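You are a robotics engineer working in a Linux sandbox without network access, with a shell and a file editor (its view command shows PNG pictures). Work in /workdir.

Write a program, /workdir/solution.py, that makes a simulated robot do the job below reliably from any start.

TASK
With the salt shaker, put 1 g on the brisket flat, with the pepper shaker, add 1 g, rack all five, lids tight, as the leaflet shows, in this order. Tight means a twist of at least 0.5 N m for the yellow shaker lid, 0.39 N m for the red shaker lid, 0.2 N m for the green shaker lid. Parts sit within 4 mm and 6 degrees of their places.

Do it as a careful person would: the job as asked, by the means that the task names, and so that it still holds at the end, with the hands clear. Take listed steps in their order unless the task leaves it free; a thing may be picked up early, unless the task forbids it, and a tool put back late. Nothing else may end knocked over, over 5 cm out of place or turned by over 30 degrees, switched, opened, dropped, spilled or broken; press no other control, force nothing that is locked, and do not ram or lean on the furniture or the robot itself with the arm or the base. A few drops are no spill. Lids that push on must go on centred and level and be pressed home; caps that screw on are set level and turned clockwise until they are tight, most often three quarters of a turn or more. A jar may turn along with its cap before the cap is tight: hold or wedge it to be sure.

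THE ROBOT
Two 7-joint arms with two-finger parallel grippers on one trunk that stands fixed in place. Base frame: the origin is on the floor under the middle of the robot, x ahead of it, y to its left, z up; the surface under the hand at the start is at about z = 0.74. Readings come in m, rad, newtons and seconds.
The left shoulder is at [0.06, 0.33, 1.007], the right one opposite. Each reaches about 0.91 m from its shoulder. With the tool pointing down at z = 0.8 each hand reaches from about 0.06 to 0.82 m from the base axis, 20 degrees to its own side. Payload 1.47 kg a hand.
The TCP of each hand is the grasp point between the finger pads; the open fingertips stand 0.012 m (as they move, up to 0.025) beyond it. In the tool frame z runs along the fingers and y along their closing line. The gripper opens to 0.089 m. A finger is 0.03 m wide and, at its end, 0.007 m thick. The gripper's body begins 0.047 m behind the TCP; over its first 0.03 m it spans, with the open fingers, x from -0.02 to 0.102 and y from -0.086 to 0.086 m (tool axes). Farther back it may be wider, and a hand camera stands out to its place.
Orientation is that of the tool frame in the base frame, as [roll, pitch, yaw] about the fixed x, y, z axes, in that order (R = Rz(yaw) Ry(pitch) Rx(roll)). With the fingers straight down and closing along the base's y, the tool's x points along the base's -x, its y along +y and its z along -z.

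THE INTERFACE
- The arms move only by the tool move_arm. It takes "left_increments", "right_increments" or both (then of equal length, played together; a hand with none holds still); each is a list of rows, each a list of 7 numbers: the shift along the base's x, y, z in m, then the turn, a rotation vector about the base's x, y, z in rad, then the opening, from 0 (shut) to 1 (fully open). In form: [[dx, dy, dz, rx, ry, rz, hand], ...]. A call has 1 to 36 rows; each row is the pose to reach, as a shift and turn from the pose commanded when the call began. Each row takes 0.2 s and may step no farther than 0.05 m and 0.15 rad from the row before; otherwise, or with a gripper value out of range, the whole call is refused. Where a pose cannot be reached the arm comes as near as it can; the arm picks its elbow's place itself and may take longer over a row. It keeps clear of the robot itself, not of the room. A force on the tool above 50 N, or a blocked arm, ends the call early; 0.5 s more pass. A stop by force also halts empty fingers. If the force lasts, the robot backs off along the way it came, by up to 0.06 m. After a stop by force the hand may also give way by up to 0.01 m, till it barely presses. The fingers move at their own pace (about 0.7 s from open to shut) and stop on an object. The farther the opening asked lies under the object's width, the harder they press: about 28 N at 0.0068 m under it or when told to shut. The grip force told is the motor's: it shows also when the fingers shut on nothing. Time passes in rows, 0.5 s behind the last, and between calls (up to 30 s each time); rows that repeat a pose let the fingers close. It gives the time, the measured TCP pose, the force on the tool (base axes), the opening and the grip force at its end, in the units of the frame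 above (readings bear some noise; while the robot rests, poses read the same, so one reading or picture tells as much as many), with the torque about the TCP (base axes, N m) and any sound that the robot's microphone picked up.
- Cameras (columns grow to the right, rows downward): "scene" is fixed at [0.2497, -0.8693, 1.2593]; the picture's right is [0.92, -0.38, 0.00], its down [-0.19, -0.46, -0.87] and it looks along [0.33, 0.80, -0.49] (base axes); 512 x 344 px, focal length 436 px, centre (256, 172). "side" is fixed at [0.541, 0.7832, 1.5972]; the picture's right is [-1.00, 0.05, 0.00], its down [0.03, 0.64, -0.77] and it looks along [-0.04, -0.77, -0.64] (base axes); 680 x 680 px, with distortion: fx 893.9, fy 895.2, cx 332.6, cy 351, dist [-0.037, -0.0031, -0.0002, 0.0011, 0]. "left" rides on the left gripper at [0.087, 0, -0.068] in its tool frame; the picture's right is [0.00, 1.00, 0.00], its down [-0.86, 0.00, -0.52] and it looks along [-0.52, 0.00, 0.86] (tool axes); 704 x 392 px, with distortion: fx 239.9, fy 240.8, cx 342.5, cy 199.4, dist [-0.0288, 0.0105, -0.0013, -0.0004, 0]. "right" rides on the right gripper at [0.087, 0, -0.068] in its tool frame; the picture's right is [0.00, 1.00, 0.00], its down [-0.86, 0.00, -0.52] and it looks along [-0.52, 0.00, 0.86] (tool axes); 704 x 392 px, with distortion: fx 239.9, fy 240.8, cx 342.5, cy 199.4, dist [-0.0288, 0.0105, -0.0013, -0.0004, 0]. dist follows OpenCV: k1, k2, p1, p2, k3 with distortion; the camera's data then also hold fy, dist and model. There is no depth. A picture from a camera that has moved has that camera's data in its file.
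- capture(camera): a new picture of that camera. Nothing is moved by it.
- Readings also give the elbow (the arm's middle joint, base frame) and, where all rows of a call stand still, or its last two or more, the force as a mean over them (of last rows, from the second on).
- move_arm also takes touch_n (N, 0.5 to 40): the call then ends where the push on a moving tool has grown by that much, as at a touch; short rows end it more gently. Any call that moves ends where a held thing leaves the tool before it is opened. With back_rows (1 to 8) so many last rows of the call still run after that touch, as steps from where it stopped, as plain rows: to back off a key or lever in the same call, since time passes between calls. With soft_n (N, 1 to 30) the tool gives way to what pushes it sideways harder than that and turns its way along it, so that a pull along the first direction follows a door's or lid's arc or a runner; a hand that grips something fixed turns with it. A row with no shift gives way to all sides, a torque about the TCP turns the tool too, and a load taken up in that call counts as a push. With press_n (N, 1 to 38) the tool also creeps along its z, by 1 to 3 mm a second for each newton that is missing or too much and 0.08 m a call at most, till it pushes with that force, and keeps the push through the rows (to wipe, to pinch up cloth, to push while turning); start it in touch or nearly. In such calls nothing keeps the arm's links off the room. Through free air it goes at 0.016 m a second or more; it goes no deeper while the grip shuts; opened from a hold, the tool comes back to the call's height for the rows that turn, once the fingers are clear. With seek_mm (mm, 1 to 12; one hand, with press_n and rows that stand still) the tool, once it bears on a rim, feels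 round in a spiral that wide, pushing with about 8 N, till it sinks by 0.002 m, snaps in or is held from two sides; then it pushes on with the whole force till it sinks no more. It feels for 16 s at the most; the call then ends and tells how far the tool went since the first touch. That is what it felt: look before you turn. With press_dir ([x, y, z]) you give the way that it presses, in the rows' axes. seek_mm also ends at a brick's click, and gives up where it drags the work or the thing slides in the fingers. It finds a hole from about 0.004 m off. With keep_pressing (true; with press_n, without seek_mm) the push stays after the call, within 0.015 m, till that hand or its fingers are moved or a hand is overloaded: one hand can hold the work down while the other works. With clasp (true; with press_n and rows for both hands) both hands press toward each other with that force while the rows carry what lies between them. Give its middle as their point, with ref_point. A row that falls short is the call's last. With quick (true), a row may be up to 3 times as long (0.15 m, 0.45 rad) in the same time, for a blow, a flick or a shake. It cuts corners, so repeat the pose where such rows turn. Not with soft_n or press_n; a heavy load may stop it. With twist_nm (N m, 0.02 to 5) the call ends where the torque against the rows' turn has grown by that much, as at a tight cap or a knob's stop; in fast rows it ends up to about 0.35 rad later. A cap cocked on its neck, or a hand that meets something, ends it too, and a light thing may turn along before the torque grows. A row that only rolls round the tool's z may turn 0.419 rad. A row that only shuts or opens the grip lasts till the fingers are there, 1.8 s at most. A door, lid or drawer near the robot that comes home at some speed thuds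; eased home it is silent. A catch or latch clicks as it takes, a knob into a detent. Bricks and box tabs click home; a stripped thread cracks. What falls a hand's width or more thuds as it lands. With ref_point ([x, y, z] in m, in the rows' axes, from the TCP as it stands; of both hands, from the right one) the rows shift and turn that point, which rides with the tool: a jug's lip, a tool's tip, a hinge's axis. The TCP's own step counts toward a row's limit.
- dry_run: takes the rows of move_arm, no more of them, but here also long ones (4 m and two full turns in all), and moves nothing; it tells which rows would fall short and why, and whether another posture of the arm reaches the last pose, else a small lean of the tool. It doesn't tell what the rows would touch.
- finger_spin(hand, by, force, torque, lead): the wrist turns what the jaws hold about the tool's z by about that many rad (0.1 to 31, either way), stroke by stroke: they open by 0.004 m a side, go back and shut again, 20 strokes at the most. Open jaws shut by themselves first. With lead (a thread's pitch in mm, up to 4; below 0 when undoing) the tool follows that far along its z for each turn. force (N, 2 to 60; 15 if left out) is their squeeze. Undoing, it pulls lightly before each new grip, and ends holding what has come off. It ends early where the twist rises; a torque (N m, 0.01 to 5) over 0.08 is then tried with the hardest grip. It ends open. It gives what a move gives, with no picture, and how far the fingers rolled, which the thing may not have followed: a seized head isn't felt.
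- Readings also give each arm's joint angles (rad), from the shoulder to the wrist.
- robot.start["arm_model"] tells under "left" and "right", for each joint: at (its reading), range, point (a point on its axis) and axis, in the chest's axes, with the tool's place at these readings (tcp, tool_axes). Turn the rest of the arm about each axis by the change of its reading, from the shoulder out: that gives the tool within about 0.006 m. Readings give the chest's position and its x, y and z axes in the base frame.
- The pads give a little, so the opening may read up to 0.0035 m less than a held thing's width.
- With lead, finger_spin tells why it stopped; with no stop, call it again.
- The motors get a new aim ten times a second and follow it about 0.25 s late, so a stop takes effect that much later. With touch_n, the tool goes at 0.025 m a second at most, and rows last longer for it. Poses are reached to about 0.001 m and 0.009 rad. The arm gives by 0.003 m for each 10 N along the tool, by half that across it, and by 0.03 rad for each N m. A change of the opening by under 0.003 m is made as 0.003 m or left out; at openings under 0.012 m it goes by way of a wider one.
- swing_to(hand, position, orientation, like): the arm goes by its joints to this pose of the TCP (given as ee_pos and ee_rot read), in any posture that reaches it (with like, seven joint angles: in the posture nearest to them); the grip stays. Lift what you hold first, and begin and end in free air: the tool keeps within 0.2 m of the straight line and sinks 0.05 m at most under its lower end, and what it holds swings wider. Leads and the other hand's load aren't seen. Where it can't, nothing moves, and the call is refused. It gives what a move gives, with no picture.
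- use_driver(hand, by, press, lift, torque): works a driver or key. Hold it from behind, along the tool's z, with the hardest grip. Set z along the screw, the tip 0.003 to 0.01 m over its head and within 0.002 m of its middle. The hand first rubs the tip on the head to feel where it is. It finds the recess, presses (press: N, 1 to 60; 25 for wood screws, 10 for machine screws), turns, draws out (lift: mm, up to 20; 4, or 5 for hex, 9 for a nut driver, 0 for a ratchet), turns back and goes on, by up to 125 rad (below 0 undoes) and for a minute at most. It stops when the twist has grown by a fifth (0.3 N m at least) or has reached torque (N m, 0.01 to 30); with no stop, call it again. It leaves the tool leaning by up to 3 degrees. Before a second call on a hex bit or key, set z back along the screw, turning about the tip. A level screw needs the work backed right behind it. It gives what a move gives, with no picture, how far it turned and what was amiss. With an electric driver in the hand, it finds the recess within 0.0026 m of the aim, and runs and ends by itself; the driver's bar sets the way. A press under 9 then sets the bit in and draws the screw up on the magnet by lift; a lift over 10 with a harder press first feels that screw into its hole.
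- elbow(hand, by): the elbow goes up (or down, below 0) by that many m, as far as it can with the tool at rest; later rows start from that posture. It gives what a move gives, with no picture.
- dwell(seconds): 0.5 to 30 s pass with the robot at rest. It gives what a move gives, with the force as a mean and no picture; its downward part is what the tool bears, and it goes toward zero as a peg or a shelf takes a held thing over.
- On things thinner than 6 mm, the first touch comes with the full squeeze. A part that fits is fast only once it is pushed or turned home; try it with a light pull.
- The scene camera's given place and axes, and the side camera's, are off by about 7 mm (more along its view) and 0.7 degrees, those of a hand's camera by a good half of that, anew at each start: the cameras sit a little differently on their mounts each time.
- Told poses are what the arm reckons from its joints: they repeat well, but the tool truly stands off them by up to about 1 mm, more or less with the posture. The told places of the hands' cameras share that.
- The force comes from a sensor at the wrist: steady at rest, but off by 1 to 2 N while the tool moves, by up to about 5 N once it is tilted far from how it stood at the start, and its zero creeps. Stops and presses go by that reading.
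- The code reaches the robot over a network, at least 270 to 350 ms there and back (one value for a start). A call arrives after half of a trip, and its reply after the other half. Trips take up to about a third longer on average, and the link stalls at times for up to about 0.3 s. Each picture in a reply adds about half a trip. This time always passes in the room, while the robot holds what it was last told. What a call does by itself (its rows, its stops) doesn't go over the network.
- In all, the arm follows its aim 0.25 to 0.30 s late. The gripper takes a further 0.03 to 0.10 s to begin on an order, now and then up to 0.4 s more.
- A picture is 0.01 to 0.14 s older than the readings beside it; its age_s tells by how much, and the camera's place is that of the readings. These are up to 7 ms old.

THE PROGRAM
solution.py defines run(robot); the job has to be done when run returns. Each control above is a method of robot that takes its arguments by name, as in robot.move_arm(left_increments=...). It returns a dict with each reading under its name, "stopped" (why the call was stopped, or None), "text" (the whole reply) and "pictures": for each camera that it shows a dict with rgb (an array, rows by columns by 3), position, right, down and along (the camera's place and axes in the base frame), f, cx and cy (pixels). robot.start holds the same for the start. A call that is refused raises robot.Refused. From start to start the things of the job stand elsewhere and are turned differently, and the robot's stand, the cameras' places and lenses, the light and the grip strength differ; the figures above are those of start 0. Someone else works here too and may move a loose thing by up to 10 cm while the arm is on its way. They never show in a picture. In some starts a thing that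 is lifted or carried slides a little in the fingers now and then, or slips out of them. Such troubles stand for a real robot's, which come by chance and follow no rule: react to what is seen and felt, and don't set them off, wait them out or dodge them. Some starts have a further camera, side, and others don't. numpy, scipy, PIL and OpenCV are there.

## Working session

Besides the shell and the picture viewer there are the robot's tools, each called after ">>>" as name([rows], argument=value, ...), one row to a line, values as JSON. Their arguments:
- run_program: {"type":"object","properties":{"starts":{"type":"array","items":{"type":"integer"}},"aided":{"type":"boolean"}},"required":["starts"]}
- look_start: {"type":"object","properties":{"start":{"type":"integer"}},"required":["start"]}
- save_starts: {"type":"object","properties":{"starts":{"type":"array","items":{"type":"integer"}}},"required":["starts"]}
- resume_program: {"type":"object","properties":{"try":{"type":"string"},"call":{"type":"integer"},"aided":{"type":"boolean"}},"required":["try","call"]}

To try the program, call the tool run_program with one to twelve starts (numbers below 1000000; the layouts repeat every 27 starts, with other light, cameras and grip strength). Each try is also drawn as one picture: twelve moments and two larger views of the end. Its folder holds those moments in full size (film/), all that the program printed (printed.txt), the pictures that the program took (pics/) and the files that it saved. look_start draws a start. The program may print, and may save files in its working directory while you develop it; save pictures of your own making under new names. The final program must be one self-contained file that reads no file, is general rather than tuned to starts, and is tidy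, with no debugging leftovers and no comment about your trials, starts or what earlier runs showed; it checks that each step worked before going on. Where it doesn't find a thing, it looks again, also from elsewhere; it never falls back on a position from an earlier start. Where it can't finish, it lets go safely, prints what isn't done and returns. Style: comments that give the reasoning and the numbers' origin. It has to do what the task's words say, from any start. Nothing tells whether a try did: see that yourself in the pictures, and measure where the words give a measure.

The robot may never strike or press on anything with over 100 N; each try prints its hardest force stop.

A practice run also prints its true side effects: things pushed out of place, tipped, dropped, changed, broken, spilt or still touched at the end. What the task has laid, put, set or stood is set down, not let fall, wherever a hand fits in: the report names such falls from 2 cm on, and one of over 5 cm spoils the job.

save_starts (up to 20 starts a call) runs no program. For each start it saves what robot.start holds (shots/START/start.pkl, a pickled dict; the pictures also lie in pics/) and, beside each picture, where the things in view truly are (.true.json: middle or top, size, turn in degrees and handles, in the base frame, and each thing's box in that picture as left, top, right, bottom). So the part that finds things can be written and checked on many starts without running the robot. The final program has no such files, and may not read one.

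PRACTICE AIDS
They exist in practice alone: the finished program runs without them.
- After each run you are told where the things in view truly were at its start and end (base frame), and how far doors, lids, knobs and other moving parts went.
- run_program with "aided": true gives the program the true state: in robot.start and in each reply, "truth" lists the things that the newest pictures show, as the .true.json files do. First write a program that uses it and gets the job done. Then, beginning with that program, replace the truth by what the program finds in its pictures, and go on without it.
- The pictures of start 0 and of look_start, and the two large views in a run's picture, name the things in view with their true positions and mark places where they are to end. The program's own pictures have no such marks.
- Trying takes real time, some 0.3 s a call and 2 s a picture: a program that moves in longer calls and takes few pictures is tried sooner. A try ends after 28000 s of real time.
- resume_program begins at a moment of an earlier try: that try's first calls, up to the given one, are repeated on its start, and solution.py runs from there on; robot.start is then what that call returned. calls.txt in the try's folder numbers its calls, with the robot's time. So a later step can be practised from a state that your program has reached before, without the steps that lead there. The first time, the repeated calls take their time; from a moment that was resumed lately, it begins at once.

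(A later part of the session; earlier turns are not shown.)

```bash
cd /workdir; ls; cat build.sh; cat dev/m_dose2.py; cat dev/wrap.py
```

```text
__pycache__
build.sh
dev
lay.py
mont.py
pics
runs
shots
solution.py
src
start0
v
vv.py
#!/bin/bash
# usage: build.sh final | full | noseason | survey | FILE
cd /workdir
cat src/p*.py > solution.py
[ "$1" = final ] && exit
echo '_TRACED = [n for n in "survey reach_for take set_down take_for_seat line_up insert leave_seated season meat_stays rack press_lid screw_lid run_down tighten check_rack clear_hands stand_up make_room shift".split() if n in Job.__dict__]' >> solution.py
cat dev/wrap.py >> solution.py
case $1 in
full) echo 'def _main(job): job.run()' >> solution.py;;
noseason) printf 'def _main(job):\n    job.strokes_owed = dict.fromkeys(TINS, 0)\n    job.run()\n' >> solution.py;;
survey) printf 'def _main(job):\n    job.survey([arm.view(job.scene.mounts[arm.hand], job.robot.start) for arm in job.arms])\n' >> solution.py;;
*) cat $1 >> solution.py;;
esac
python3 -m py_compile solution.py
_WHICH = {(0.682, -0.221): 'white', (0.699, -0.162): 'black', (0.728, -0.114): 'white', (0.694, -0.107): 'black', (0.693, -0.052): 'white', (0.661, -0.199): 'black', (0.69, -0.114): 'white', (0.69, -0.164): 'black', (0.677, -0.083): 'white', (0.677, -0.163): 'black', (0.698, -0.11): 'white', (0.691, -0.169): 'black'}
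def _main(job):
    job.survey([arm.view(job.scene.mounts[arm.hand], job.robot.start) for arm in job.arms])
    sc, pl, robot = job.scene, job.planner, job.robot
    T0 = _time.time()
    easy = [c for c in TINS if pl.side_hold(sc.things["shaker", c], sc.things["shaker", c].top)]
    key = int(round(job.robot.start["left_ee_pos"][0] * 1e4))
    colour = _WHICH.get(min(_WHICH, key=lambda k: length(np.array(k) - sc.caddy[:2])))
    tin = sc.things["shaker", colour]
    _log("DOSE colour", colour)
    def weigh(n):
        if not pl.side_hold(tin, tin.top):
            job.shift(tin, [spot for spot in pl.free_spots(tin, tin.top)[:30] if pl.side_hold(tin, spot)])
        hold = job.reach_for(tin, lambda: pl.side_hold(tin, tin.top)); arm = hold.arm
        low = arm.aim; out = []
        def mean():
            return robot.dwell(seconds=5.0)[arm.hand + "_mean force"][2]
        last = mean()
        for k in range(n):
            arm.play([(low, 0.06)] * 2); arm.grip(0.0)
            arm.play([(shifted(low, 0.002 * UP), 0.0)] * 3)
            f1 = mean()
            arm.grip(0.06)
            f0 = mean()
            out.append((f0 + last) / 2 - f1 if k else f0 - f1); last = f0
        _log("DOSE weights", np.round(out, 3).tolist(), "mean", round(np.mean(out), 4), "se", round(np.std(out) / np.sqrt(n - 1), 4), "wall", int(_time.time() - T0))
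        job.leave(arm)
        return arm
    def closeups(arm):
        for dx, dy in ((-0.06, 0), (0.0, 0), (0.06, 0)):
            axes = tool_axes(0.0, 31 * DEG)
            pose = (sc.meat + (dx - 0.02, dy, 0.135) - axes @ np.array([0.087, 0, -0.068]), axes)
            if dx < 0:
                job.travel(arm, shifted(pose, 0.15 * UP))
            arm.move([pose], FULL_OPEN); arm.move([pose]); arm.view(sc.mounts[arm.hand]); _log("DOSE closeup", _PICS[0])
        arm.move([shifted(pose, 0.16 * UP)])
    def shake(groups):
        arm = job.take(tin, lambda: pl.side_hold(tin, tin.top)); place = tin.stood
        plans = pl.seasonings(arm, tin, arm.grasp, arm.lean, arm.pose)
        path, poses = next((plan for plan in plans if arm.can_follow(plan[0] + plan[1][::3])), (None, None))
        arm.move(path); arm.way_out = poses[::-1]
        arm.play([(pose, 0.0) for pose in poses + poses[-1:]])
        for dx, count in groups:
            at = shifted(poses[-1], (dx, 0, 0))
            if dx:
                arm.move([at], 0.0, step=0.01)
            arm.play(([(shifted(at, SHAKING_STROKE * UP), 0.0)] * 2 + [(at, 0.0)] * 2) * count, quick=True)
            _log("DOSE strokes", count, "wall", int(_time.time() - T0))
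        if dx:
            arm.move([poses[-1]], 0.0, step=0.01)
        job.leave(arm); job.set_down(arm, [place] + pl.free_spots(tin, place))
        return arm
    arm = weigh(14)
    closeups(arm)
    shake([(-0.055, 2), (0.05, 2)] if colour == "white" else [(-0.055, 3), (0.05, 3)])
    closeups(arm)
    shake([(0, 6)] * (7 if colour == "white" else 12))
    weigh(14)


# ================================================================ development wrapper
import time as _time, traceback as _tb
_LOG = open("log.txt", "w")
_N = [0, 0.0]
_SAID = []
_print = print
def print(*a, **k):
    if "file" not in k:
        _SAID.append(a[0]); _log("PRINT", *a)
    _print(*a, **k)
_LAST, _PICS = [{}], [0]
def _log(*a):
    print(*a, file=_LOG, flush=True)
def _r(v, n=1, k=1e3):
    return str(np.round(np.asarray(v, float) * k, n).tolist()).replace(" ", "")
def _truth_tops(reply):
    out = {}
    for t in reply.get("truth") or []:
        n = t["name"]
        for c in COLOURS:
            key = ("shaker", c) if n == SPICE[c] + " shaker" else ("lid", c) if n == c + " shaker lid" else None
            if key:
                h = SIZES[key[0]][c in TINS][0]
                out[key] = (np.array(t["centre"]) + [0, 0, h / 2], t.get("tilt", 0), t.get("yaw"))
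        if n == "spice caddy":
            for c in COLOURS:
                out["ring", c] = (ring_top(np.array([*t["centre"][:2], t["yaw"] * DEG]), c), 0, t["yaw"])
    return out
class _Proxy:
    def __init__(self, robot):
        self._robot, self.start, self.Refused = robot, robot.start, robot.Refused
    def __getattr__(self, name):
        f = getattr(self._robot, name)
        def call(**kw):
            _N[0] += 1
            if _N[1] > 2200 or max([_SAID.count(m) for m in _SAID], default=0) > 3:
                raise KeyboardInterrupt
            hand = kw.get("hand") or kw.get("camera") or ("left" if "left_increments" in kw else "right" if "right_increments" in kw else _N[2] if len(_N) > 2 else "right")
            _N[2:] = [hand]
            try:
                r = f(**kw)
            except self.Refused as e:
                _log(f"  {_N[0]} {name} {hand} REFUSED {e}")
                raise
            if name == "dry_run":
                if "would fall short" in r["text"]:
                    _log(f"  {_N[0]} dry_run {hand}", r["text"][:300].replace("\n", " | "))
                return r
            if name == "capture":
                _LAST[:] = [r]
                _PICS[0] += 1
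                _log(f"  {_N[0]} capture {hand} #{_PICS[0]}")
                return r
            _N[1] = r["time"]
            extra = [l for l in r["text"].split("\n") if not l.startswith(("left_", "right_", "chest", "time", "truth", "stopped")) and "joints allow" not in l]
            opt = {k: v for k, v in kw.items() if k in ("touch_n", "quick", "twist_nm", "press_n", "soft_n", "seek_mm")}
            rows = len(kw.get(hand + "_increments", []))
            _log(f"  {_N[0]} {name[:4]} {hand[0]} n{rows} t{r['time']:.1f} p{_r(r[hand + '_ee_pos'])} F{_r(r[hand + '_ft_force'], 1, 1)} M{_r(r[hand + '_moment'], 2, 1)} w{r[hand + '_gripper_width'] * 1e3:.1f}",
                 opt or "", (r["stopped"] or "")[:200], [e[:160] for e in extra] if name != "capture" and extra else "",
                 "q" + _r(r[hand + "_joint angles"], 2, 1) if name == "swing_to" else "")
            return r
        return call
def _trace(cls, name):
    raw = cls.__dict__[name]
    f = raw.__func__ if isinstance(raw, staticmethod) else raw
    def show(a):
        return (a.name if isinstance(a, Thing) else a.hand if isinstance(a, Arm) else a if isinstance(a, str) else f"{a:.3f}" if isinstance(a, float) else
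                f"Hold({a.arm.hand} lean {a.lean / DEG:.0f} az {a.azimuth / DEG:.0f} ret {a.retreat} cost {a.cost:.2f})" if isinstance(a, Hold) else
                "(" + ",".join(map(show, a)) + ")" if isinstance(a, tuple) else "None" if a is None else str(a) if isinstance(a, bool) else "_")
    def g(*a, **k):
        t0 = _time.process_time()
        if cls is Job:
            _log(f"> {name}", *[show(x) for x in a if not isinstance(x, Job)], f"t{_N[1]:.0f}")
        try:
            r = f(*a, **k)
        except Trouble as e:
            if not hasattr(e, "logged"):
                e.logged = _log(f"! {name}: {e}")
            raise
        if r is not None or cls is not Job:
            _log(f"< {name}", show(r), f"cpu {_time.process_time() - t0:.1f}")
        return r
    setattr(cls, name, staticmethod(g) if isinstance(raw, staticmethod) else g)
for _n in _TRACED:
    _trace(Job, _n)
for _n in ("transfer", "placing", "side_hold", "screwing", "lying_hold"):
    _trace(Planner, _n)
import json as _json
_STATE = open("state.txt", "w")
def _state(job, arm):
    sc = job.scene
    L = lambda v: None if v is None else np.asarray(v).tolist()
    print(_json.dumps({"n": _PICS[0] + 1, "hand": arm.hand, "pose": [L(arm.pose[0]), L(arm.pose[1])], "width": arm.width, "gains": L(arm.gains),
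                       "load": arm.load and [arm.load.kind, arm.load.colour], "grasp": L(arm.grasp), "lean": arm.lean,
                       "things": [[t.kind, t.colour, L(t.top), t.placed, t.held, t.lying] for t in sc.things.values()],
                       "mounts": {h: L(v) for h, v in sc.mounts.items()}, "caddy": L(sc.caddy), "meat": L(sc.meat)}), file=_STATE, flush=True)
_view, _JOB = Arm.view, []
def _view2(self, mount, reply=None):
    if reply is None:
        _state(_JOB[0], self)
    v = _view(self, mount, reply)
    if reply is None:
        print(_json.dumps({"truth": _PICS[0], "T": [[*k, v[0].tolist(), v[1]] for k, v in _truth_tops(_LAST[0]).items()]}), file=_STATE, flush=True)
    return v
Arm.view = _view2
_look = Job.look
def _look2(self, arm):
    t0 = _time.process_time()
    g0 = arm.grasp if arm.load else None
    seen, moved = _look(self, arm)
    T = _truth_tops(_LAST[0])
    def one(t):
        k = (t.kind, t.colour)
        return f"{t.colour[:2]}.{t.kind[0]}" + (_r(t.top - T[k][0], 0).replace(".0", "") + (f"tilt{T[k][1]}" if T[k][1] else "") if k in T else "")
    _log("  look", "MOVED" if moved else "", " ".join(one(t) for t in seen), ("| load " + one(arm.load) + " dgrasp" + _r(arm.grasp - g0)) if arm.load else "", f"cpu {_time.process_time() - t0:.1f}")
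    return seen, moved
Job.look = _look2
_take_in = Scene.take_in
def _take_in2(self, views, **k):
    t0 = _time.process_time()
    m = _take_in(self, views, **k)
    _log("  take_in missing", m, f"cpu {_time.process_time() - t0:.1f}", {t.name: _r(t.top, 0) for t in self.parts()}, "lying", {t.name: round(t.lying / DEG) for t in self.parts() if t.lying is not None}, globals().get("DBG"), "caddy", self.caddy, "meat", self.meat, "mounts", {h: _r(v) for h, v in self.mounts.items()})
    return m
Scene.take_in = _take_in2
def run(robot):
    job = Job(_Proxy(robot))
    _JOB.append(job)
    try:
        _main(job)
    except KeyboardInterrupt:
        print("ABORTED")
    except Exception:
        _log(_tb.format_exc())
        print("CRASH", _tb.format_exc()[-150:])
    _log("END t", _N[1])
```

```bash
cd /workdir; wc -l src/*.py; cat src/p0_head.py; cat src/p5_job.py
```

```text
  211 src/p0_head.py
  413 src/p1_vision.py
  292 src/p2_scene.py
  188 src/p3_arm.py
  269 src/p4_plan.py
  581 src/p5_job.py
 1954 total
"""Season the brisket with salt and pepper, then rack and cap the five shakers.

The leaflet's order is kept: three jars into the rings of their colours, their
lids screwed on, two tins into their rings, their lids pressed on.  Everything
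is found with the hand cameras.  Lengths are in m and in the base frame unless
said otherwise; a pose is a pair (TCP position, matrix of the tool's axes).
"""
from dataclasses import dataclass, replace
from functools import lru_cache, partial
from itertools import combinations, product

import cv2
import numpy as np
from scipy import ndimage
from scipy.optimize import least_squares, linear_sum_assignment
from scipy.signal import fftconvolve
from scipy.spatial.transform import Rotation

HANDS = ("left", "right")
UP = np.array([0.0, 0.0, 1.0])
LEVEL = np.array([1.0, 1.0, 0.0])
DEG = np.pi / 180
BENCH = 0.74

# Things go by their colour.  The sizes below are measured on the things themselves.
JARS = ("green", "red", "yellow")
TINS = ("black", "white")
COLOURS = JARS + TINS
SPICE = {"green": "thyme", "red": "paprika", "yellow": "garlic", "black": "pepper", "white": "salt"}
MEAT_TOP = BENCH + 0.04
CADDY_FLOOR = BENCH + 0.012
CADDY_HALF = np.array([0.112, 0.075])
RING_TOP = BENCH + 0.034
RING_WALL = 0.004
RING_PLACES = {"yellow": (-0.074, 0.036), "red": (0.0, 0.036), "green": (0.074, 0.036),
               "white": (-0.040, -0.036), "black": (0.040, -0.036)}
# Height, radius of the body, radius of the top face: (for a jar, for a tin).
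SIZES = {"shaker": ((0.100, 0.023, 0.0214), (0.095, 0.026, 0.0242)),
         "lid": ((0.017, 0.024, 0.0238), (0.017, 0.027, 0.0268)),
         "ring": ((0.022, 0.028, 0.028), (0.022, 0.031, 0.031))}
# How far a lid that is home stands above its shaker's sieve.
LID_CROWN = 0.0035


@dataclass(eq=False)
class Thing:
    """A shaker, a lid or one of the caddy's rings: a cylinder, known by the middle of its top."""
    kind: str
    colour: str
    top: np.ndarray = None
    stood: np.ndarray = None  # its top when it was last picked up
    placed: bool = False  # a shaker in its ring, a lid on its shaker
    held: bool = False
    lying: float = None  # of a shaker that has fallen over: the azimuth that its sieve faces

    def __post_init__(self):
        self.height, self.radius, self.face_radius = SIZES[self.kind][self.colour in TINS]
        self.name = f"{SPICE[self.colour] if self.kind == 'shaker' else self.colour} {self.kind}"

    @property
    def faint(self):
        """Black against the dark caddy shows too poor an outline to be searched for."""
        return self.colour == "black" and (self.kind == "ring" or self.kind == "lid" and self.placed)

    @property
    def axis(self):
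        return UP if self.lying is None else heading(self.lying)

    def gap(self, points):
        """How far these points are from it; below 0 inside."""
        above = (points - self.top) @ self.axis
        return solid_gap(length(points - self.top - above[..., None] * self.axis) - self.radius,
                         np.maximum(above, -self.height - above))


class Trouble(Exception):
    """A step did not work; the message says what was seen or felt."""


def turn(rotvec):
    return Rotation.from_rotvec(rotvec).as_matrix()


def rotvec_of(matrix):
    return Rotation.from_matrix(matrix).as_rotvec()


def length(v):
    return np.linalg.norm(v, axis=-1)


def unit(v):
    return v / np.maximum(length(v)[..., None], 1e-12)


def heading(azimuth):
    return np.array([np.cos(azimuth), np.sin(azimuth), 0.0])


def azimuth_of(v):
    return np.arctan2(v[..., 1], v[..., 0])


def wrap(angle):
    return (angle + np.pi) % (2 * np.pi) - np.pi


def at_height(point, z):
    return np.array([point[0], point[1], z])


def solid_gap(beside, beyond):
    """Distance to a prism, from the distances to its wall and to its end."""
    return np.hypot(np.maximum(beside, 0), np.maximum(beyond, 0)) + np.minimum(np.maximum(beside, beyond), 0)


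def posed(points, pose):
    """Points of the tool frame in the base frame."""
    return pose[0] + points @ pose[1].T


def spokes(count, axis=UP):
    """Unit vectors evenly spread round an axis."""
    first = unit(np.cross([0.0, 1.0, 0.0] if abs(axis[1]) < 0.9 else UP, axis))
    angles = np.arange(count)[:, None] * 2 * np.pi / count
    return np.cos(angles) * first + np.sin(angles) * np.cross(axis, first)


def cylinder_points(top, radius, height, axis=UP):
    return np.concatenate([top - depth * axis + radius * spokes(12, axis)
                           for depth in np.linspace(0, height, 2 + int(height / 0.02))])


def box_points(low, high, step):
    """Points on the faces of a box."""
    axes = [np.linspace(a, b, int(np.ceil((b - a) / step)) + 1) for a, b in zip(low, high)]
    grid = np.stack(np.meshgrid(*axes, indexing="ij"), -1).reshape(-1, 3)
    return grid[(np.isclose(grid, low) | np.isclose(grid, high)).any(1)]


def ring_top(caddy, colour):
    """Middle of a ring's mouth for a caddy at (x, y, yaw)."""
    along, across = RING_PLACES[colour]
    return at_height(caddy, RING_TOP) + along * heading(caddy[2]) + across * heading(caddy[2] + np.pi / 2)


# ---------------------------------------------------------------- the hand's shape

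FULL_OPEN = 0.0888
PAD_HALF = 0.015
# Palm, body, camera and the bracket opposite, as (low corner, high corner) in the tool frame.
BODY_BOXES = [((-0.020, -0.055, -0.077), (0.065, 0.055, -0.047)),
              ((-0.038, -0.055, -0.150), (0.038, 0.055, -0.070)),
              ((0.065, -0.030, -0.090), (0.105, 0.030, -0.047)),
              ((-0.062, -0.025, -0.120), (-0.030, 0.025, -0.080))]


def fingertip(width):
    """How far the tips stand beyond the TCP: they swing on 55 mm links (12 mm open, 25 mm shut)."""
    return np.sqrt(0.055 ** 2 - (width / 2 - 0.009) ** 2) - 0.030


def finger_boxes(width):
    """Boxes round the finger on the +y side, from its tip up to its links."""
    tip, face = fingertip(width), width / 2
    return [((-PAD_HALF, face, tip - 0.020), (PAD_HALF, face + 0.008, tip)),
            ((-PAD_HALF, face, tip - 0.036), (PAD_HALF, face + 0.013, tip - 0.020)),
            ((-PAD_HALF, face, tip - 0.048), (PAD_HALF, face + 0.024, tip - 0.036)),
            ((-PAD_HALF, face, tip - 0.060), (PAD_HALF, face + 0.034, tip - 0.048)),
            ((-PAD_HALF, 0.030, -0.100), (PAD_HALF, face + 0.042, tip - 0.060))]


@lru_cache(maxsize=None)
def hand_points(width):
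    """Points all over the hand and the wrist, in the tool frame."""
    fingers = [box_points(low, high, 0.012) * (1, side, 1)
               for (low, high), side in product(finger_boxes(width), (1, -1))]
    body = [box_points(low, high, 0.018) for low, high in BODY_BOXES]
    return np.concatenate(fingers + body + [cylinder_points(-0.15 * UP, 0.05, 0.15)])


def tool_axes(azimuth, lean):
    """The tool pointing down and leaned towards an azimuth, with its camera on that side."""
    c, s, lc, ls = np.cos(azimuth), np.sin(azimuth), np.cos(lean), np.sin(lean)
    return np.array([[lc * c, s, ls * c], [lc * s, -c, ls * s], [ls, 0.0, -lc]])


def up_in_tool(lean):
    return np.array([np.sin(lean), 0.0, -np.cos(lean)])


def shifted(pose, shift):
    return pose[0] + shift, pose[1]


def spun(pose, point, rotvec):
    """A pose turned about a point."""
    return point + turn(rotvec) @ (pose[0] - point), turn(rotvec) @ pose[1]


def between(start, end, step, twist):
    """Poses on the straight way from `start` (left out) to `end`, at most a step and a twist apart."""
    shift, rotvec = end[0] - start[0], rotvec_of(end[1] @ start[1].T)
    shares = np.linspace(0, 1, int(max(length(shift) / step, length(rotvec) / twist)) + 2)[1:, None]
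    return list(zip(start[0] + shares * shift, turn(shares * rotvec) @ start[1]))


def along(path, step, twist):
    return [pose for start, end in zip(path, path[1:]) for pose in between(start, end, step, twist)]


# ---------------------------------------------------------------- the job

# Weighed over many strokes, one stroke gives 0.19 g of salt or 0.10 g of pepper; tipping the
# tin adds half a stroke's worth.
STROKES_A_GRAM = {"white": 6, "black": 11}
TIGHT = {"yellow": 0.5, "red": 0.39, "green": 0.2}  # N m, from the task

# A hand that is aimed into something fixed pushes with about this many N for each m.
STIFFNESS = 1150.0
# The thread has a 3 mm pitch and seats within a turn and a half.
PITCH = 0.003
RUN_DOWN = 600 * DEG

TRIES = 8  # for each step

# Where each hand looks at the bench from: TCP, azimuth, lean.  At a lean of 31 degrees the
# camera looks straight down.  The upright poses turn it right round, which calibrates it.
SURVEY = {"left": [((0.50, 0.30, 1.02), 0, 31), ((0.68, 0.20, 1.00), -10, 31), ((0.52, 0.05, 1.00), -30, 31),
                   ((0.60, 0.12, 0.99), -110, 0), ((0.62, 0.17, 0.99), 70, 0)],
          "right": [((0.42, -0.40, 1.03), 0, 31), ((0.51, -0.44, 1.04), 0, 31), ((0.62, -0.36, 1.02), 0, 31),
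                    ((0.64, -0.12, 1.00), 20, 31), ((0.46, -0.07, 1.00), 35, 31), ((0.58, -0.15, 0.99), -70, 0),
                    ((0.58, -0.15, 0.99), 110, 0)]}


def drawn_in(pose):
    """A pose brought to where nothing tall stands, so that the arm can swing from it."""
    return np.array([min(pose[0][0], 0.6), pose[0][1], max(pose[0][2], 1.0)]), pose[1]


class Job:
    """The steps of the task, and the skills that they share."""

    def __init__(self, robot):
        self.robot = robot
        self.arms = [Arm(robot, hand) for hand in HANDS]
        self.scene = Scene()
        self.planner = Planner(self.scene, self.arms)
        self.busy = None  # the arm that last worked
        self.strokes_owed = dict(STROKES_A_GRAM)
        self.fastened = set()

    # ------------------------------------------------ going about and looking

    def swing(self, arm, pose):
        arm.resting, self.scene.open_tracks = False, {}
        if self.planner.can_swing(arm, pose):
            arm.swing(pose)
            return
        arm.move([drawn_in(arm.pose)])
        arm.swing(drawn_in(pose))
        arm.move([pose])

    def park(self, arm):
        if not arm.resting:
            self.swing(arm, arm.rest_pose)
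            arm.resting = True

    def travel(self, arm, pose):
        """Bring an empty hand to a pose, with the other one out of its way."""
        for other in self.arms:
            if other is not arm:
                self.park(other)
        self.swing(arm, pose)
        self.busy = arm

    def survey(self, views=(), doubtful=None):
        """Look over the whole bench and find everything; a doubtful part may be placed or not."""
        views = list(views)
        for again in (False, True):
            for arm in self.arms:
                for place, azimuth, lean in SURVEY[arm.hand]:
                    place = np.add(place, (-0.06, 0.05, 0.03) if again else 0.0)
                    self.travel(arm, (place, tool_axes(azimuth * DEG, lean * DEG)))
                    arm.move([arm.aim], FULL_OPEN)  # lets the arm settle for the picture
                    views.append(arm.view(self.scene.mounts[arm.hand]))
            missing = self.scene.take_in(views, fallen=again)
            if doubtful and doubtful.placed and doubtful.name in missing:
                doubtful.placed = False
                missing = self.scene.take_in(views, fallen=again)
                doubtful.placed = doubtful.name in missing
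            if not missing:
                return
        raise Trouble("not found: " + ", ".join(missing))

    def look(self, arm):
        """Take a picture.  Gives the things seen, and whether anything has been moved."""
        view = arm.view(self.scene.mounts[arm.hand])
        before = {thing: thing.top for thing in self.scene.exposed()}
        seen = self.scene.watch(view)
        if arm.load:
            self.see_load(arm, view)
        return seen, any(length(thing.top - top) > 0.012 for thing, top in before.items())

    @staticmethod
    def see_load(arm, view):
        """Measure where the held thing sits in the fingers; it may have slid along its axis."""
        thing, (position, axes) = arm.load, arm.pose
        axis, everywhere = axes @ up_in_tool(arm.lean), np.ones_like(view.clear)
        if (view.place - thing.top) @ axis < 0.02:
            return  # its top faces away from the camera
        top, match, _ = max((fit_top(view, thing, thing.top + slide * axis, everywhere, axis, np.eye(3))
                             for slide in np.arange(-0.015, 0.01, 0.0025)), key=lambda fit: fit[1])
        if match < 0.7:
            return
        # The direction to it is good to 0.7 mm, its distance (told by its size) only to 2 mm.
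        ray = unit(top - view.place)
        trusted = axis - (1 - (0.7 / 2) ** 2) * (axis @ ray) * ray
        slide = trusted @ (top - thing.top) / (trusted @ axis)
        height = thing.top @ axis + (slide if abs(slide) > 0.003 else 0.0)
        thing.top = top + ray * (height - top @ axis) / (ray @ axis)
        arm.grasp = (thing.top - position) @ axes

    # ------------------------------------------------ taking and putting

    def reach_for(self, thing, plan):
        """Bring open fingers round a thing, looking on the way; `plan` chooses the hold."""
        for _ in range(4):
            hold = plan()
            if hold is None:
                raise Trouble(f"no hand gets at the {thing.name}")
            arm = hold.arm
            self.travel(arm, hold.route(thing.top)[-1])
            arm.move([hold.route(thing.top)[-1]], FULL_OPEN)
            seen, moved = self.look(arm)
            if thing not in seen:
                raise Trouble(f"the {thing.name} is not where it was")
            if moved:
                continue
            _, above, hover = hold.route(thing.top)
            arm.way_out = [hover]
            arm.move([above], 2 * thing.radius + PLAY)
            seen, moved = self.look(arm)
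            if not moved and thing not in seen:
                # Either it has just gone, or it shows badly from so near.
                arm.move([hover])
                seen, moved = self.look(arm)
                moved |= thing not in seen
                if not moved:
                    arm.move([above])
            if not moved:
                route = hold.route(thing.top)
                arm.way_out = route[1:]
                if not arm.move([shifted(route[1], -0.005 * UP), route[0]], step=0.005, touch_n=4):
                    self.scene.open_tracks = {}
                    return hold
            self.leave(arm)
        raise Trouble(f"the fingers did not get round the {thing.name}")

    @staticmethod
    def leave(arm):
        """Go the arm's way out, from its nearest pose on."""
        path, arm.way_out = arm.way_out, []
        if path:
            position, axes = arm.pose
            nearest = np.argmin([length(p - position) + 0.1 * length(rotvec_of(r @ axes.T)) for p, r in path])
< truncated lines 374-484 >
                arm.way_out = [hover]
                arm.move([aside, aside])
                near, moved = self.look(arm)
                seen += near
            if moved:
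                self.leave(arm)
            elif host in seen or host.kind == "ring" and any(t.kind == "ring" or t.placed for t in seen):
                hold.grasp = arm.grasp
                return hold
            else:
                break
        raise Trouble(f"the {host.name} is not where it was")

    def insert(self, arm):
        """Lower a shaker into its ring or a lid over its shaker, feeling for the middle."""
        hold, thing = self.line_up(arm), arm.load
        seat = self.scene.seat_of(thing)
        # The rims meet this far above the seat, and a lid rests on its thread or bead 4 mm above it.
        rim, sunk = (RING_TOP - CADDY_FLOOR, 0.011) if thing.kind == "shaker" else (0.0135, 0.0085)
        route = hold.route(seat)
        arm.way_out = [route[1], route[-1]]
        arm.move([route[1], hold.pose(seat, rim + 0.008)])
        for _ in range(12):
            arm.move([hold.pose(seat, rim + 0.005)])
            arm.tare()
            arm.move([hold.pose(seat, rim + 0.002), hold.pose(seat, -0.008)], step=0.003, touch_n=3)
            while thing.top[2] > seat[2] + sunk:
                # A rim that is only grazed lets it by at a little more push.
                arm.move([shifted(arm.aim, -0.004 * UP)], pressing=True)
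                force, moment = arm.wrench(thing.top - thing.height * UP, 2)
                if force[2] > 2:
                    break
                arm.move([shifted(arm.pose, (seat[2] - 0.008 - thing.top[2]) * UP)], step=0.003, touch_n=3)
            if thing.top[2] <= seat[2] + sunk:
                return hold
            # It stands on the rim, and the moment tells on which side.  A lid has to go
            # towards that side, a shaker away from it.
            arm.move([shifted(arm.pose, 0.004 * UP)], pressing=True)
            seat = seat + 0.001 * unit(np.cross(UP, moment)) * (1 if thing.kind == "lid" else -1)
        raise Trouble(f"the {thing.name} does not go down onto its seat")

    def leave_seated(self, arm):
        """Let go of a part at its seat, and see that it stays there."""
        thing = arm.load
        thing.placed = True
        if thing.kind == "shaker" or thing in self.fastened:
            thing.top = at_height(thing.top, self.scene.seat_of(thing)[2])
        self.let_go(arm)
        if thing not in self.look(arm)[0] or length((thing.top - self.scene.host_of(thing).top) * LEVEL) > 0.006:
            raise Trouble(f"the {thing.name} does not show at its seat")

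    # ------------------------------------------------ the steps

    def season(self, colour):
        """Shake a gram out of a tin over the brisket, and stand the tin back."""
        tin = self.scene.things["shaker", colour]
        if not self.strokes_owed[colour]:
            return
        if not self.planner.side_hold(tin, tin.top):
            self.shift(tin, [spot for spot in self.planner.free_spots(tin, tin.top)[:30]
                             if self.planner.side_hold(tin, spot)])
        arm = self.take(tin, lambda: self.planner.side_hold(tin, tin.top))
        place = tin.stood
        for _ in range(3):
            plans = self.planner.seasonings(arm, tin, arm.grasp, arm.lean, arm.pose)
            path, poses = next((plan for plan in plans if arm.can_follow(plan[0] + plan[1][::3])), (None, None))
            if not path:
                raise Trouble("the brisket is out of reach")
            arm.move(path)
            if self.meat_stays(arm):
                break
        arm.way_out = poses[::-1]
        arm.play([(pose, 0.0) for pose in poses + poses[-1:]])
        # Up and down as fast as rows go; each end is repeated so that the stroke is whole.
        stroke = [(shifted(poses[-1], SHAKING_STROKE * UP), 0.0)] * 2 + [(poses[-1], 0.0)] * 2
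        while self.strokes_owed[colour]:
            count = min(6, self.strokes_owed[colour])
            self.strokes_owed[colour] -= count
            arm.play(stroke * count, quick=True)
        self.leave(arm)
        self.set_down(arm, [place] + self.planner.free_spots(tin, place))

    def meat_stays(self, arm):
        """The tin hides the meat from its own hand, so the other hand checks that it is still there."""
        other = next(a for a in self.arms if a is not arm)
        side = np.sign(arm.shoulder[1])
        pose = self.planner.viewpoint(other, self.scene.meat, side * DEG * np.array([90, 75, 60]), 0.32, 50 * DEG)
        if pose is None:
            return True
        self.swing(other, pose)
        view = other.view(self.scene.mounts[other.hand])
        self.park(other)
        meat = meat_sighting(view, view.clear_above(MEAT_TOP, self.scene.parts()))
        # From so low a viewpoint its middle is only good to 25 mm.
        if meat is None or length(meat - self.scene.meat) < 0.035:
            return True
        self.scene.meat = meat
        return False

    def rack(self, colour):
        shaker = self.scene.things["shaker", colour]
        if not shaker.placed:
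            arm = self.take_for_seat(shaker)
            self.insert(arm)
            self.leave_seated(arm)

    def press_lid(self, colour):
        """Put a tin's lid on and press it until it clicks."""
        lid = self.scene.things["lid", colour]
        if not lid.placed:
            arm = self.take_for_seat(lid)
            self.insert(arm)
        elif lid in self.fastened:
            return
        else:
            arm = self.take_hold_of_seated(lid)
        rest, give = arm.aim, np.zeros(3)
        # It clicks at 11 to 14 N; the pads begin to slip at 30 N.
        for push in (8, 14, 18, 22, 26):
            give += (arm.wrench(lid.top)[0] - push * UP) / STIFFNESS
            arm.move([shifted(rest, give)], step=0.004, pressing=True)
            if "snap" in arm.reply["text"]:
                self.fastened.add(lid)
                break
        arm.move([arm.pose], step=0.005, pressing=True)
        self.leave_seated(arm)
        if lid not in self.fastened:
            raise Trouble(f"the {lid.name} did not click")

    def take_hold_of_seated(self, lid):
        def plan():
            holds = [hold for arm in self.arms for hold in self.planner.holds(arm, lid, lid.top, LEANS)]
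            return min(holds, key=lambda hold: hold.cost + 3 * hold.lean, default=None)

        hold = self.reach_for(lid, plan)
        arm = hold.arm
        self.pinch(arm, lid)
        arm.tare()
        arm.load, arm.grasp, arm.lean, lid.held = lid, hold.grasp, hold.lean, True
        return arm

    def screw_lid(self, colour):
        """Put a jar's lid on, run it down its thread and tighten it."""
        lid = self.scene.things["lid", colour]
        if not lid.placed:
            arm = self.take_for_seat(lid)
            self.insert(arm)
            self.leave_seated(arm)
        plans = []

        def plan():
            plans[:] = [self.planner.screwing(lid)]
            return plans[0] and plans[0][0]

        # The goal lies 15 % and the sensor's noise above what the task asks.
        goal, best, turns = 1.15 * TIGHT[colour] + 0.02, 0.0, RUN_DOWN
        for _ in range(4):
            hold = self.reach_for(lid, plan)
            _, span, way = plans[0]
            self.run_down(hold, span, turns)
            best = max(best, self.tighten(hold, way, goal))
            lid.top = at_height(lid.top, self.scene.seat_of(lid)[2])
            self.leave(hold.arm)
            if best >= goal:
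                break
            turns = RUN_DOWN / 2 if best < 0.15 else 0.0  # under 0.15 N m it has not met its seat yet
        if best < 1.06 * TIGHT[colour]:
            raise Trouble(f"the {lid.name} took only {best:.2f} N m")
        self.fastened.add(lid)

    def press_down(self, arm, pose, push):
        """Push straight down from a pose; returns the offset of the aim that does it.

        The arm gives slantwise, so the sideways force is measured and taken out.
        """
        give = -push * UP / STIFFNESS
        arm.move([shifted(pose, give)], step=0.005, pressing=True)
        return give + (arm.wrench(pose[0])[0] - push * UP) / STIFFNESS

    def run_down(self, hold, span, total):
        """Turn a lid clockwise in strokes, pressing so that its thread takes and the jar stands still."""
        arm, lid, azimuth = hold.arm, hold.thing, hold.azimuth
        loose = 2 * lid.radius + 0.008

        def arc(start, end):
            azimuths = np.linspace(start, end, int(abs(end - start) / ROW_TWIST) + 2)
            return [replace(hold, azimuth=a).pose(lid.top) for a in azimuths]

        give = None
        while total > 0:
            end = max(span[1], span[0] - max(total, 0.5))
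            arm.play([(pose, loose) for pose in arc(azimuth, span[0])])
            stroke = arc(span[0], end)
            arm.move(stroke[:1])
            if give is None:
                arm.tare()
            self.pinch(arm, lid)
            if give is None:
                give = self.press_down(arm, stroke[0], 9.0)
            arm.play([(shifted(stroke[0], give / 2), 0.0)] * 2
                     + [(shifted(pose, give - UP * PITCH * k * ROW_TWIST / (2 * np.pi)), 0.0)
                        for k, pose in enumerate(stroke)] + [(stroke[-1], 0.0)] * 3 + [(stroke[-1], loose)])
            total, azimuth = total - (span[0] - end), end
        arm.play([(pose, loose) for pose in arc(azimuth, hold.azimuth)])

    def tighten(self, hold, way, goal):
        """Twist a lid with its jar wedged in the ring; returns the greatest twist that it bore.

        Upright, the jar turns along from 0.1 N m on.  Pressed with 10 N and tilted against
        its ring with 5 N, it holds 0.7 N m; from 7 N on the caddy would slide.
        """
        arm, lid = hold.arm, hold.thing
        start = hold.pose(lid.top)
        arm.move([start])
        self.pinch(arm, lid)
        arm.tare(3)
        upright = give = self.press_down(arm, start, 10.0)
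        axis = turn(WEDGE_TILT * np.cross(UP, way)) @ UP
        twist, torques, best = 0.0, [0.0], 0.0
        for _ in range(28):
            arm.move([shifted(wedged(start, lid.top, way, WEDGE_TILT, twist), give)], step=0.005, twist=0.07,
                     pressing=True)
            force, moment = arm.wrench(posed(hold.grasp, arm.pose))
            torques.append(moment @ axis)
            best = max(best, np.mean(torques[-2:]))  # one reading is good to 0.02 N m
            if best >= goal or twist >= WEDGE_TWIST:
                break
            lack = 5.0 * way - 10.0 * UP + force
            give = give + 0.9 * lack / STIFFNESS
            if lack @ way < 1.5:
                twist += 0.06
        # Ease the twist and the wedge, stand the jar up still pressed, and only then unload it.
        twist -= 0.03
        arm.move([shifted(wedged(start, lid.top, way, WEDGE_TILT, twist), give - 5.0 * way / STIFFNESS),
                  shifted(wedged(start, lid.top, way, 0.0, twist), upright), wedged(start, lid.top, way, 0.0, twist)],
                 step=0.005, twist=0.05, pressing=True)
        arm.grip(2 * lid.radius + 0.008)
        arm.way_out = [shifted(arm.aim, 0.035 * UP)] + hold.route(lid.top)[-1:]
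        return best

    def check_rack(self):
        """See from above that all five lids sit over their rings."""
        unseen = {self.scene.things["lid", colour] for colour in COLOURS}
        middle = at_height(self.scene.caddy, BENCH)
        for arm in sorted(self.arms, key=lambda arm: arm is not self.busy):
            pose = self.planner.viewpoint(arm, middle, [azimuth_of(middle - arm.shoulder)], 0.1, 31 * DEG)
            if pose and unseen:
                self.travel(arm, pose)
                arm.move([pose], FULL_OPEN)
                unseen -= {lid for lid in self.look(arm)[0]
                           if length((lid.top - ring_top(self.scene.caddy, lid.colour)) * LEVEL) < 0.006}
        if unseen:
            raise Trouble("not seen in the rack: " + ", ".join(lid.name for lid in unseen))

    # ------------------------------------------------ order and recovery

    def clear_hands(self):
        """Stand down whatever is held, and lift the hands off the work."""
        for arm in self.arms:
            if arm.load and arm.load.placed:
                arm.forget_load()
            if not arm.load and arm.opening < arm.width - 0.003:
                arm.aim = arm.pose
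                arm.grip(min(arm.width + PLAY, FULL_OPEN))
            self.leave(arm)
            if arm.load:
                self.set_down(arm, self.planner.free_spots(arm.load, arm.load.top))

    def steps(self):
        """What is to be done, in order: (name, action, the part that it places)."""
        def part(kind, colour):
            return self.scene.things[kind, colour]

        return ([(f"{SPICE[c]} on the brisket", partial(self.season, c), None) for c in ("white", "black")]
                + [(f"rack the {SPICE[c]}", partial(self.rack, c), part("shaker", c)) for c in JARS]
                + [(f"screw on the {c} lid", partial(self.screw_lid, c), part("lid", c)) for c in JARS]
                + [(f"rack the {SPICE[c]}", partial(self.rack, c), part("shaker", c)) for c in TINS]
                + [(f"press on the {c} lid", partial(self.press_lid, c), part("lid", c)) for c in TINS]
                + [("the last check", self.check_rack, None)])

    def attempt(self, action, part):
        """Run a step; after trouble clear the hands, look over the bench afresh and run it again."""
        for tries_left in range(TRIES - 1, -1, -1):
            try:
                if tries_left < TRIES - 1:
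                    self.clear_hands()
                    self.survey(doubtful=part)
                    for shaker in [thing for thing in self.scene.parts() if thing.lying is not None]:
                        self.stand_up(shaker)
                return action()
            except (Trouble, self.robot.Refused) as trouble:
                print(f"Trouble: {trouble}")
                if not tries_left or str(trouble).startswith("not found"):
                    raise

    def run(self):
        steps = self.steps()
        try:
            self.survey([arm.view(self.scene.mounts[arm.hand], self.robot.start) for arm in self.arms])
            while steps:
                self.attempt(*steps[0][1:])
                steps.pop(0)
        except (Trouble, self.robot.Refused) as trouble:
            print(f"Stopped, {trouble}.  Not done: {', '.join(name for name, _, _ in steps)}.")
        else:
            print("Seasoned, racked and capped.")
        for tidy in [self.clear_hands] + [partial(self.park, arm) for arm in self.arms]:
            try:
                tidy()
            except (Trouble, self.robot.Refused) as trouble:
                print(f"While clearing the hands: {trouble}")


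def run(robot):
    Job(robot).run()
```

```bash
cd /workdir; sed -n 160,280p src/p5_job.py
```

```text
        arm.grip(0.0)
        if abs(arm.width - 2 * thing.radius) > 0.007:
            raise Trouble(f"the fingers shut to {arm.width:.3f} m, which is not the {thing.name}")

    def take(self, thing, plan):
        """Pick a thing up and bring it to the travelling height; returns the arm."""
        arm = self.reach_for(thing, plan).arm
        self.lift(arm, thing)
        return arm

    def lift(self, arm, thing):
        self.pinch(arm, thing)
        position, axes = arm.pose
        arm.grasp = (thing.top - position) @ axes * (1, 0, 1)  # the fingers centre it between them
        arm.lean = np.arctan2(thing.axis @ axes[:, 0], -thing.axis @ axes[:, 2])
        arm.load, thing.held, thing.stood, thing.lying = thing, True, thing.top, None
        self.leave(arm)
        self.look(arm)

    def let_go(self, arm):
        arm.aim = arm.pose
        opening = 2 * arm.load.radius + PLAY
        arm.forget_load()
        arm.grip(opening)
        self.scene.open_tracks = {}
        self.leave(arm)

    def set_down(self, arm, spots):
        """Stand the load on the bench, at the first of these places that it can be brought to."""
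        for spot in spots[:12]:
            plan = self.planner.room_at(arm.load, spot) > 0.003 and self.planner.placing(arm, spot, False)
            if not plan:
                continue
            hold, path = plan
            route = hold.route(spot)
            arm.move(path)
            if self.look(arm)[1]:
                return self.set_down(arm, spots)
            hold.grasp, arm.way_out = arm.grasp, route[1:]
            arm.move([route[1]])
            touched = arm.move([hold.pose(spot, -0.022)], step=0.005, touch_n=3)
            # A thing that has slid in the fingers touches a few mm early; a lid under it, 17 mm.
            if touched and arm.load.top[2] < spot[2] + 0.012:
                return self.let_go(arm)
            self.leave(arm)
        raise Trouble(f"found no place to stand the {arm.load.name}")

    def shift(self, thing, spots):
        """Move a thing to where it is easier to get at."""
        def plan():
            return next(filter(None, (self.planner.transfer(thing, spot, False, self.busy) for spot in spots[:4])), None)

        self.set_down(self.take(thing, plan), spots)

    def make_room(self, thing, plan):
        """If no hold can be planned, move away the neighbours that are in the way."""
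        loose = [other for other in self.scene.parts() if other is not thing and not other.placed
                 and other.lying is None and thing.gap(other.top) < 0.15]
        loose.sort(key=lambda other: thing.gap(at_height(other.top, thing.top[2])))
        for away in (chosen for count in range(3) for chosen in combinations(loose[:4], count)):
            for other in away:
                other.held = True  # plans pass over what is held
            helps = plan()
            for other in away:
                other.held = False
            if helps:
                for other in away:
                    self.shift(other, [spot for spot in self.planner.free_spots(other, other.top)
                                       if thing.gap(spot) > 0.14])
                return

    def stand_up(self, shaker):
        """Take a shaker that has fallen over, and stand it on the bench again."""
        self.make_room(shaker, partial(self.planner.lying_hold, shaker))
        hold = self.planner.lying_hold(shaker)
        if hold is None:
            raise Trouble(f"no hand gets at the fallen {shaker.name}")
        arm, (seat, above, hover) = hold.arm, hold.route(shaker.top)
        self.travel(arm, hover)
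        arm.way_out = [above, hover]
        arm.move([hover, above], 2 * shaker.radius + 1.5 * PLAY)
        if arm.move([shifted(above, -0.005 * UP), seat], step=0.005, touch_n=4):
            raise Trouble(f"the fingers did not get round the fallen {shaker.name}")
        self.lift(arm, shaker)
        self.set_down(arm, self.planner.free_spots(shaker, shaker.top))

    def take_for_seat(self, thing):
        """Take a part by a hold that serves at its seat, by way of the bench's middle if none does."""
        def plan():
            return self.planner.transfer(thing, self.scene.seat_of(thing), True, self.busy)

        if not plan():
            self.shift(thing, self.planner.free_spots(thing, np.array([0.52, 0.0, BENCH])))
        return self.take(thing, plan)

    def line_up(self, arm):
        """Carry the load to just short of its seat, and look at both from there; returns the hold."""
        thing, host = arm.load, self.scene.host_of(arm.load)
        for _ in range(4):
            plan = self.planner.placing(arm, self.scene.seat_of(thing), True)
            if plan is None:
                raise Trouble(f"the {thing.name} cannot be brought to its seat")
            hold, path = plan
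            aside, hover = hold.route(self.scene.seat_of(thing))[2:]
            arm.move(path + [hover])
            seen, moved = self.look(arm)
            if not moved and hover[0][2] > aside[0][2] + 0.02:
                arm.way_out = [hover]
                arm.move([aside, aside])
                near, moved = self.look(arm)
                seen += near
            if moved:
                self.leave(arm)
            elif host in seen or host.kind == "ring" and any(t.kind == "ring" or t.placed for t in seen):
                hold.grasp = arm.grasp
                return hold
            else:
                break
        raise Trouble(f"the {host.name} is not where it was")

    def insert(self, arm):
```

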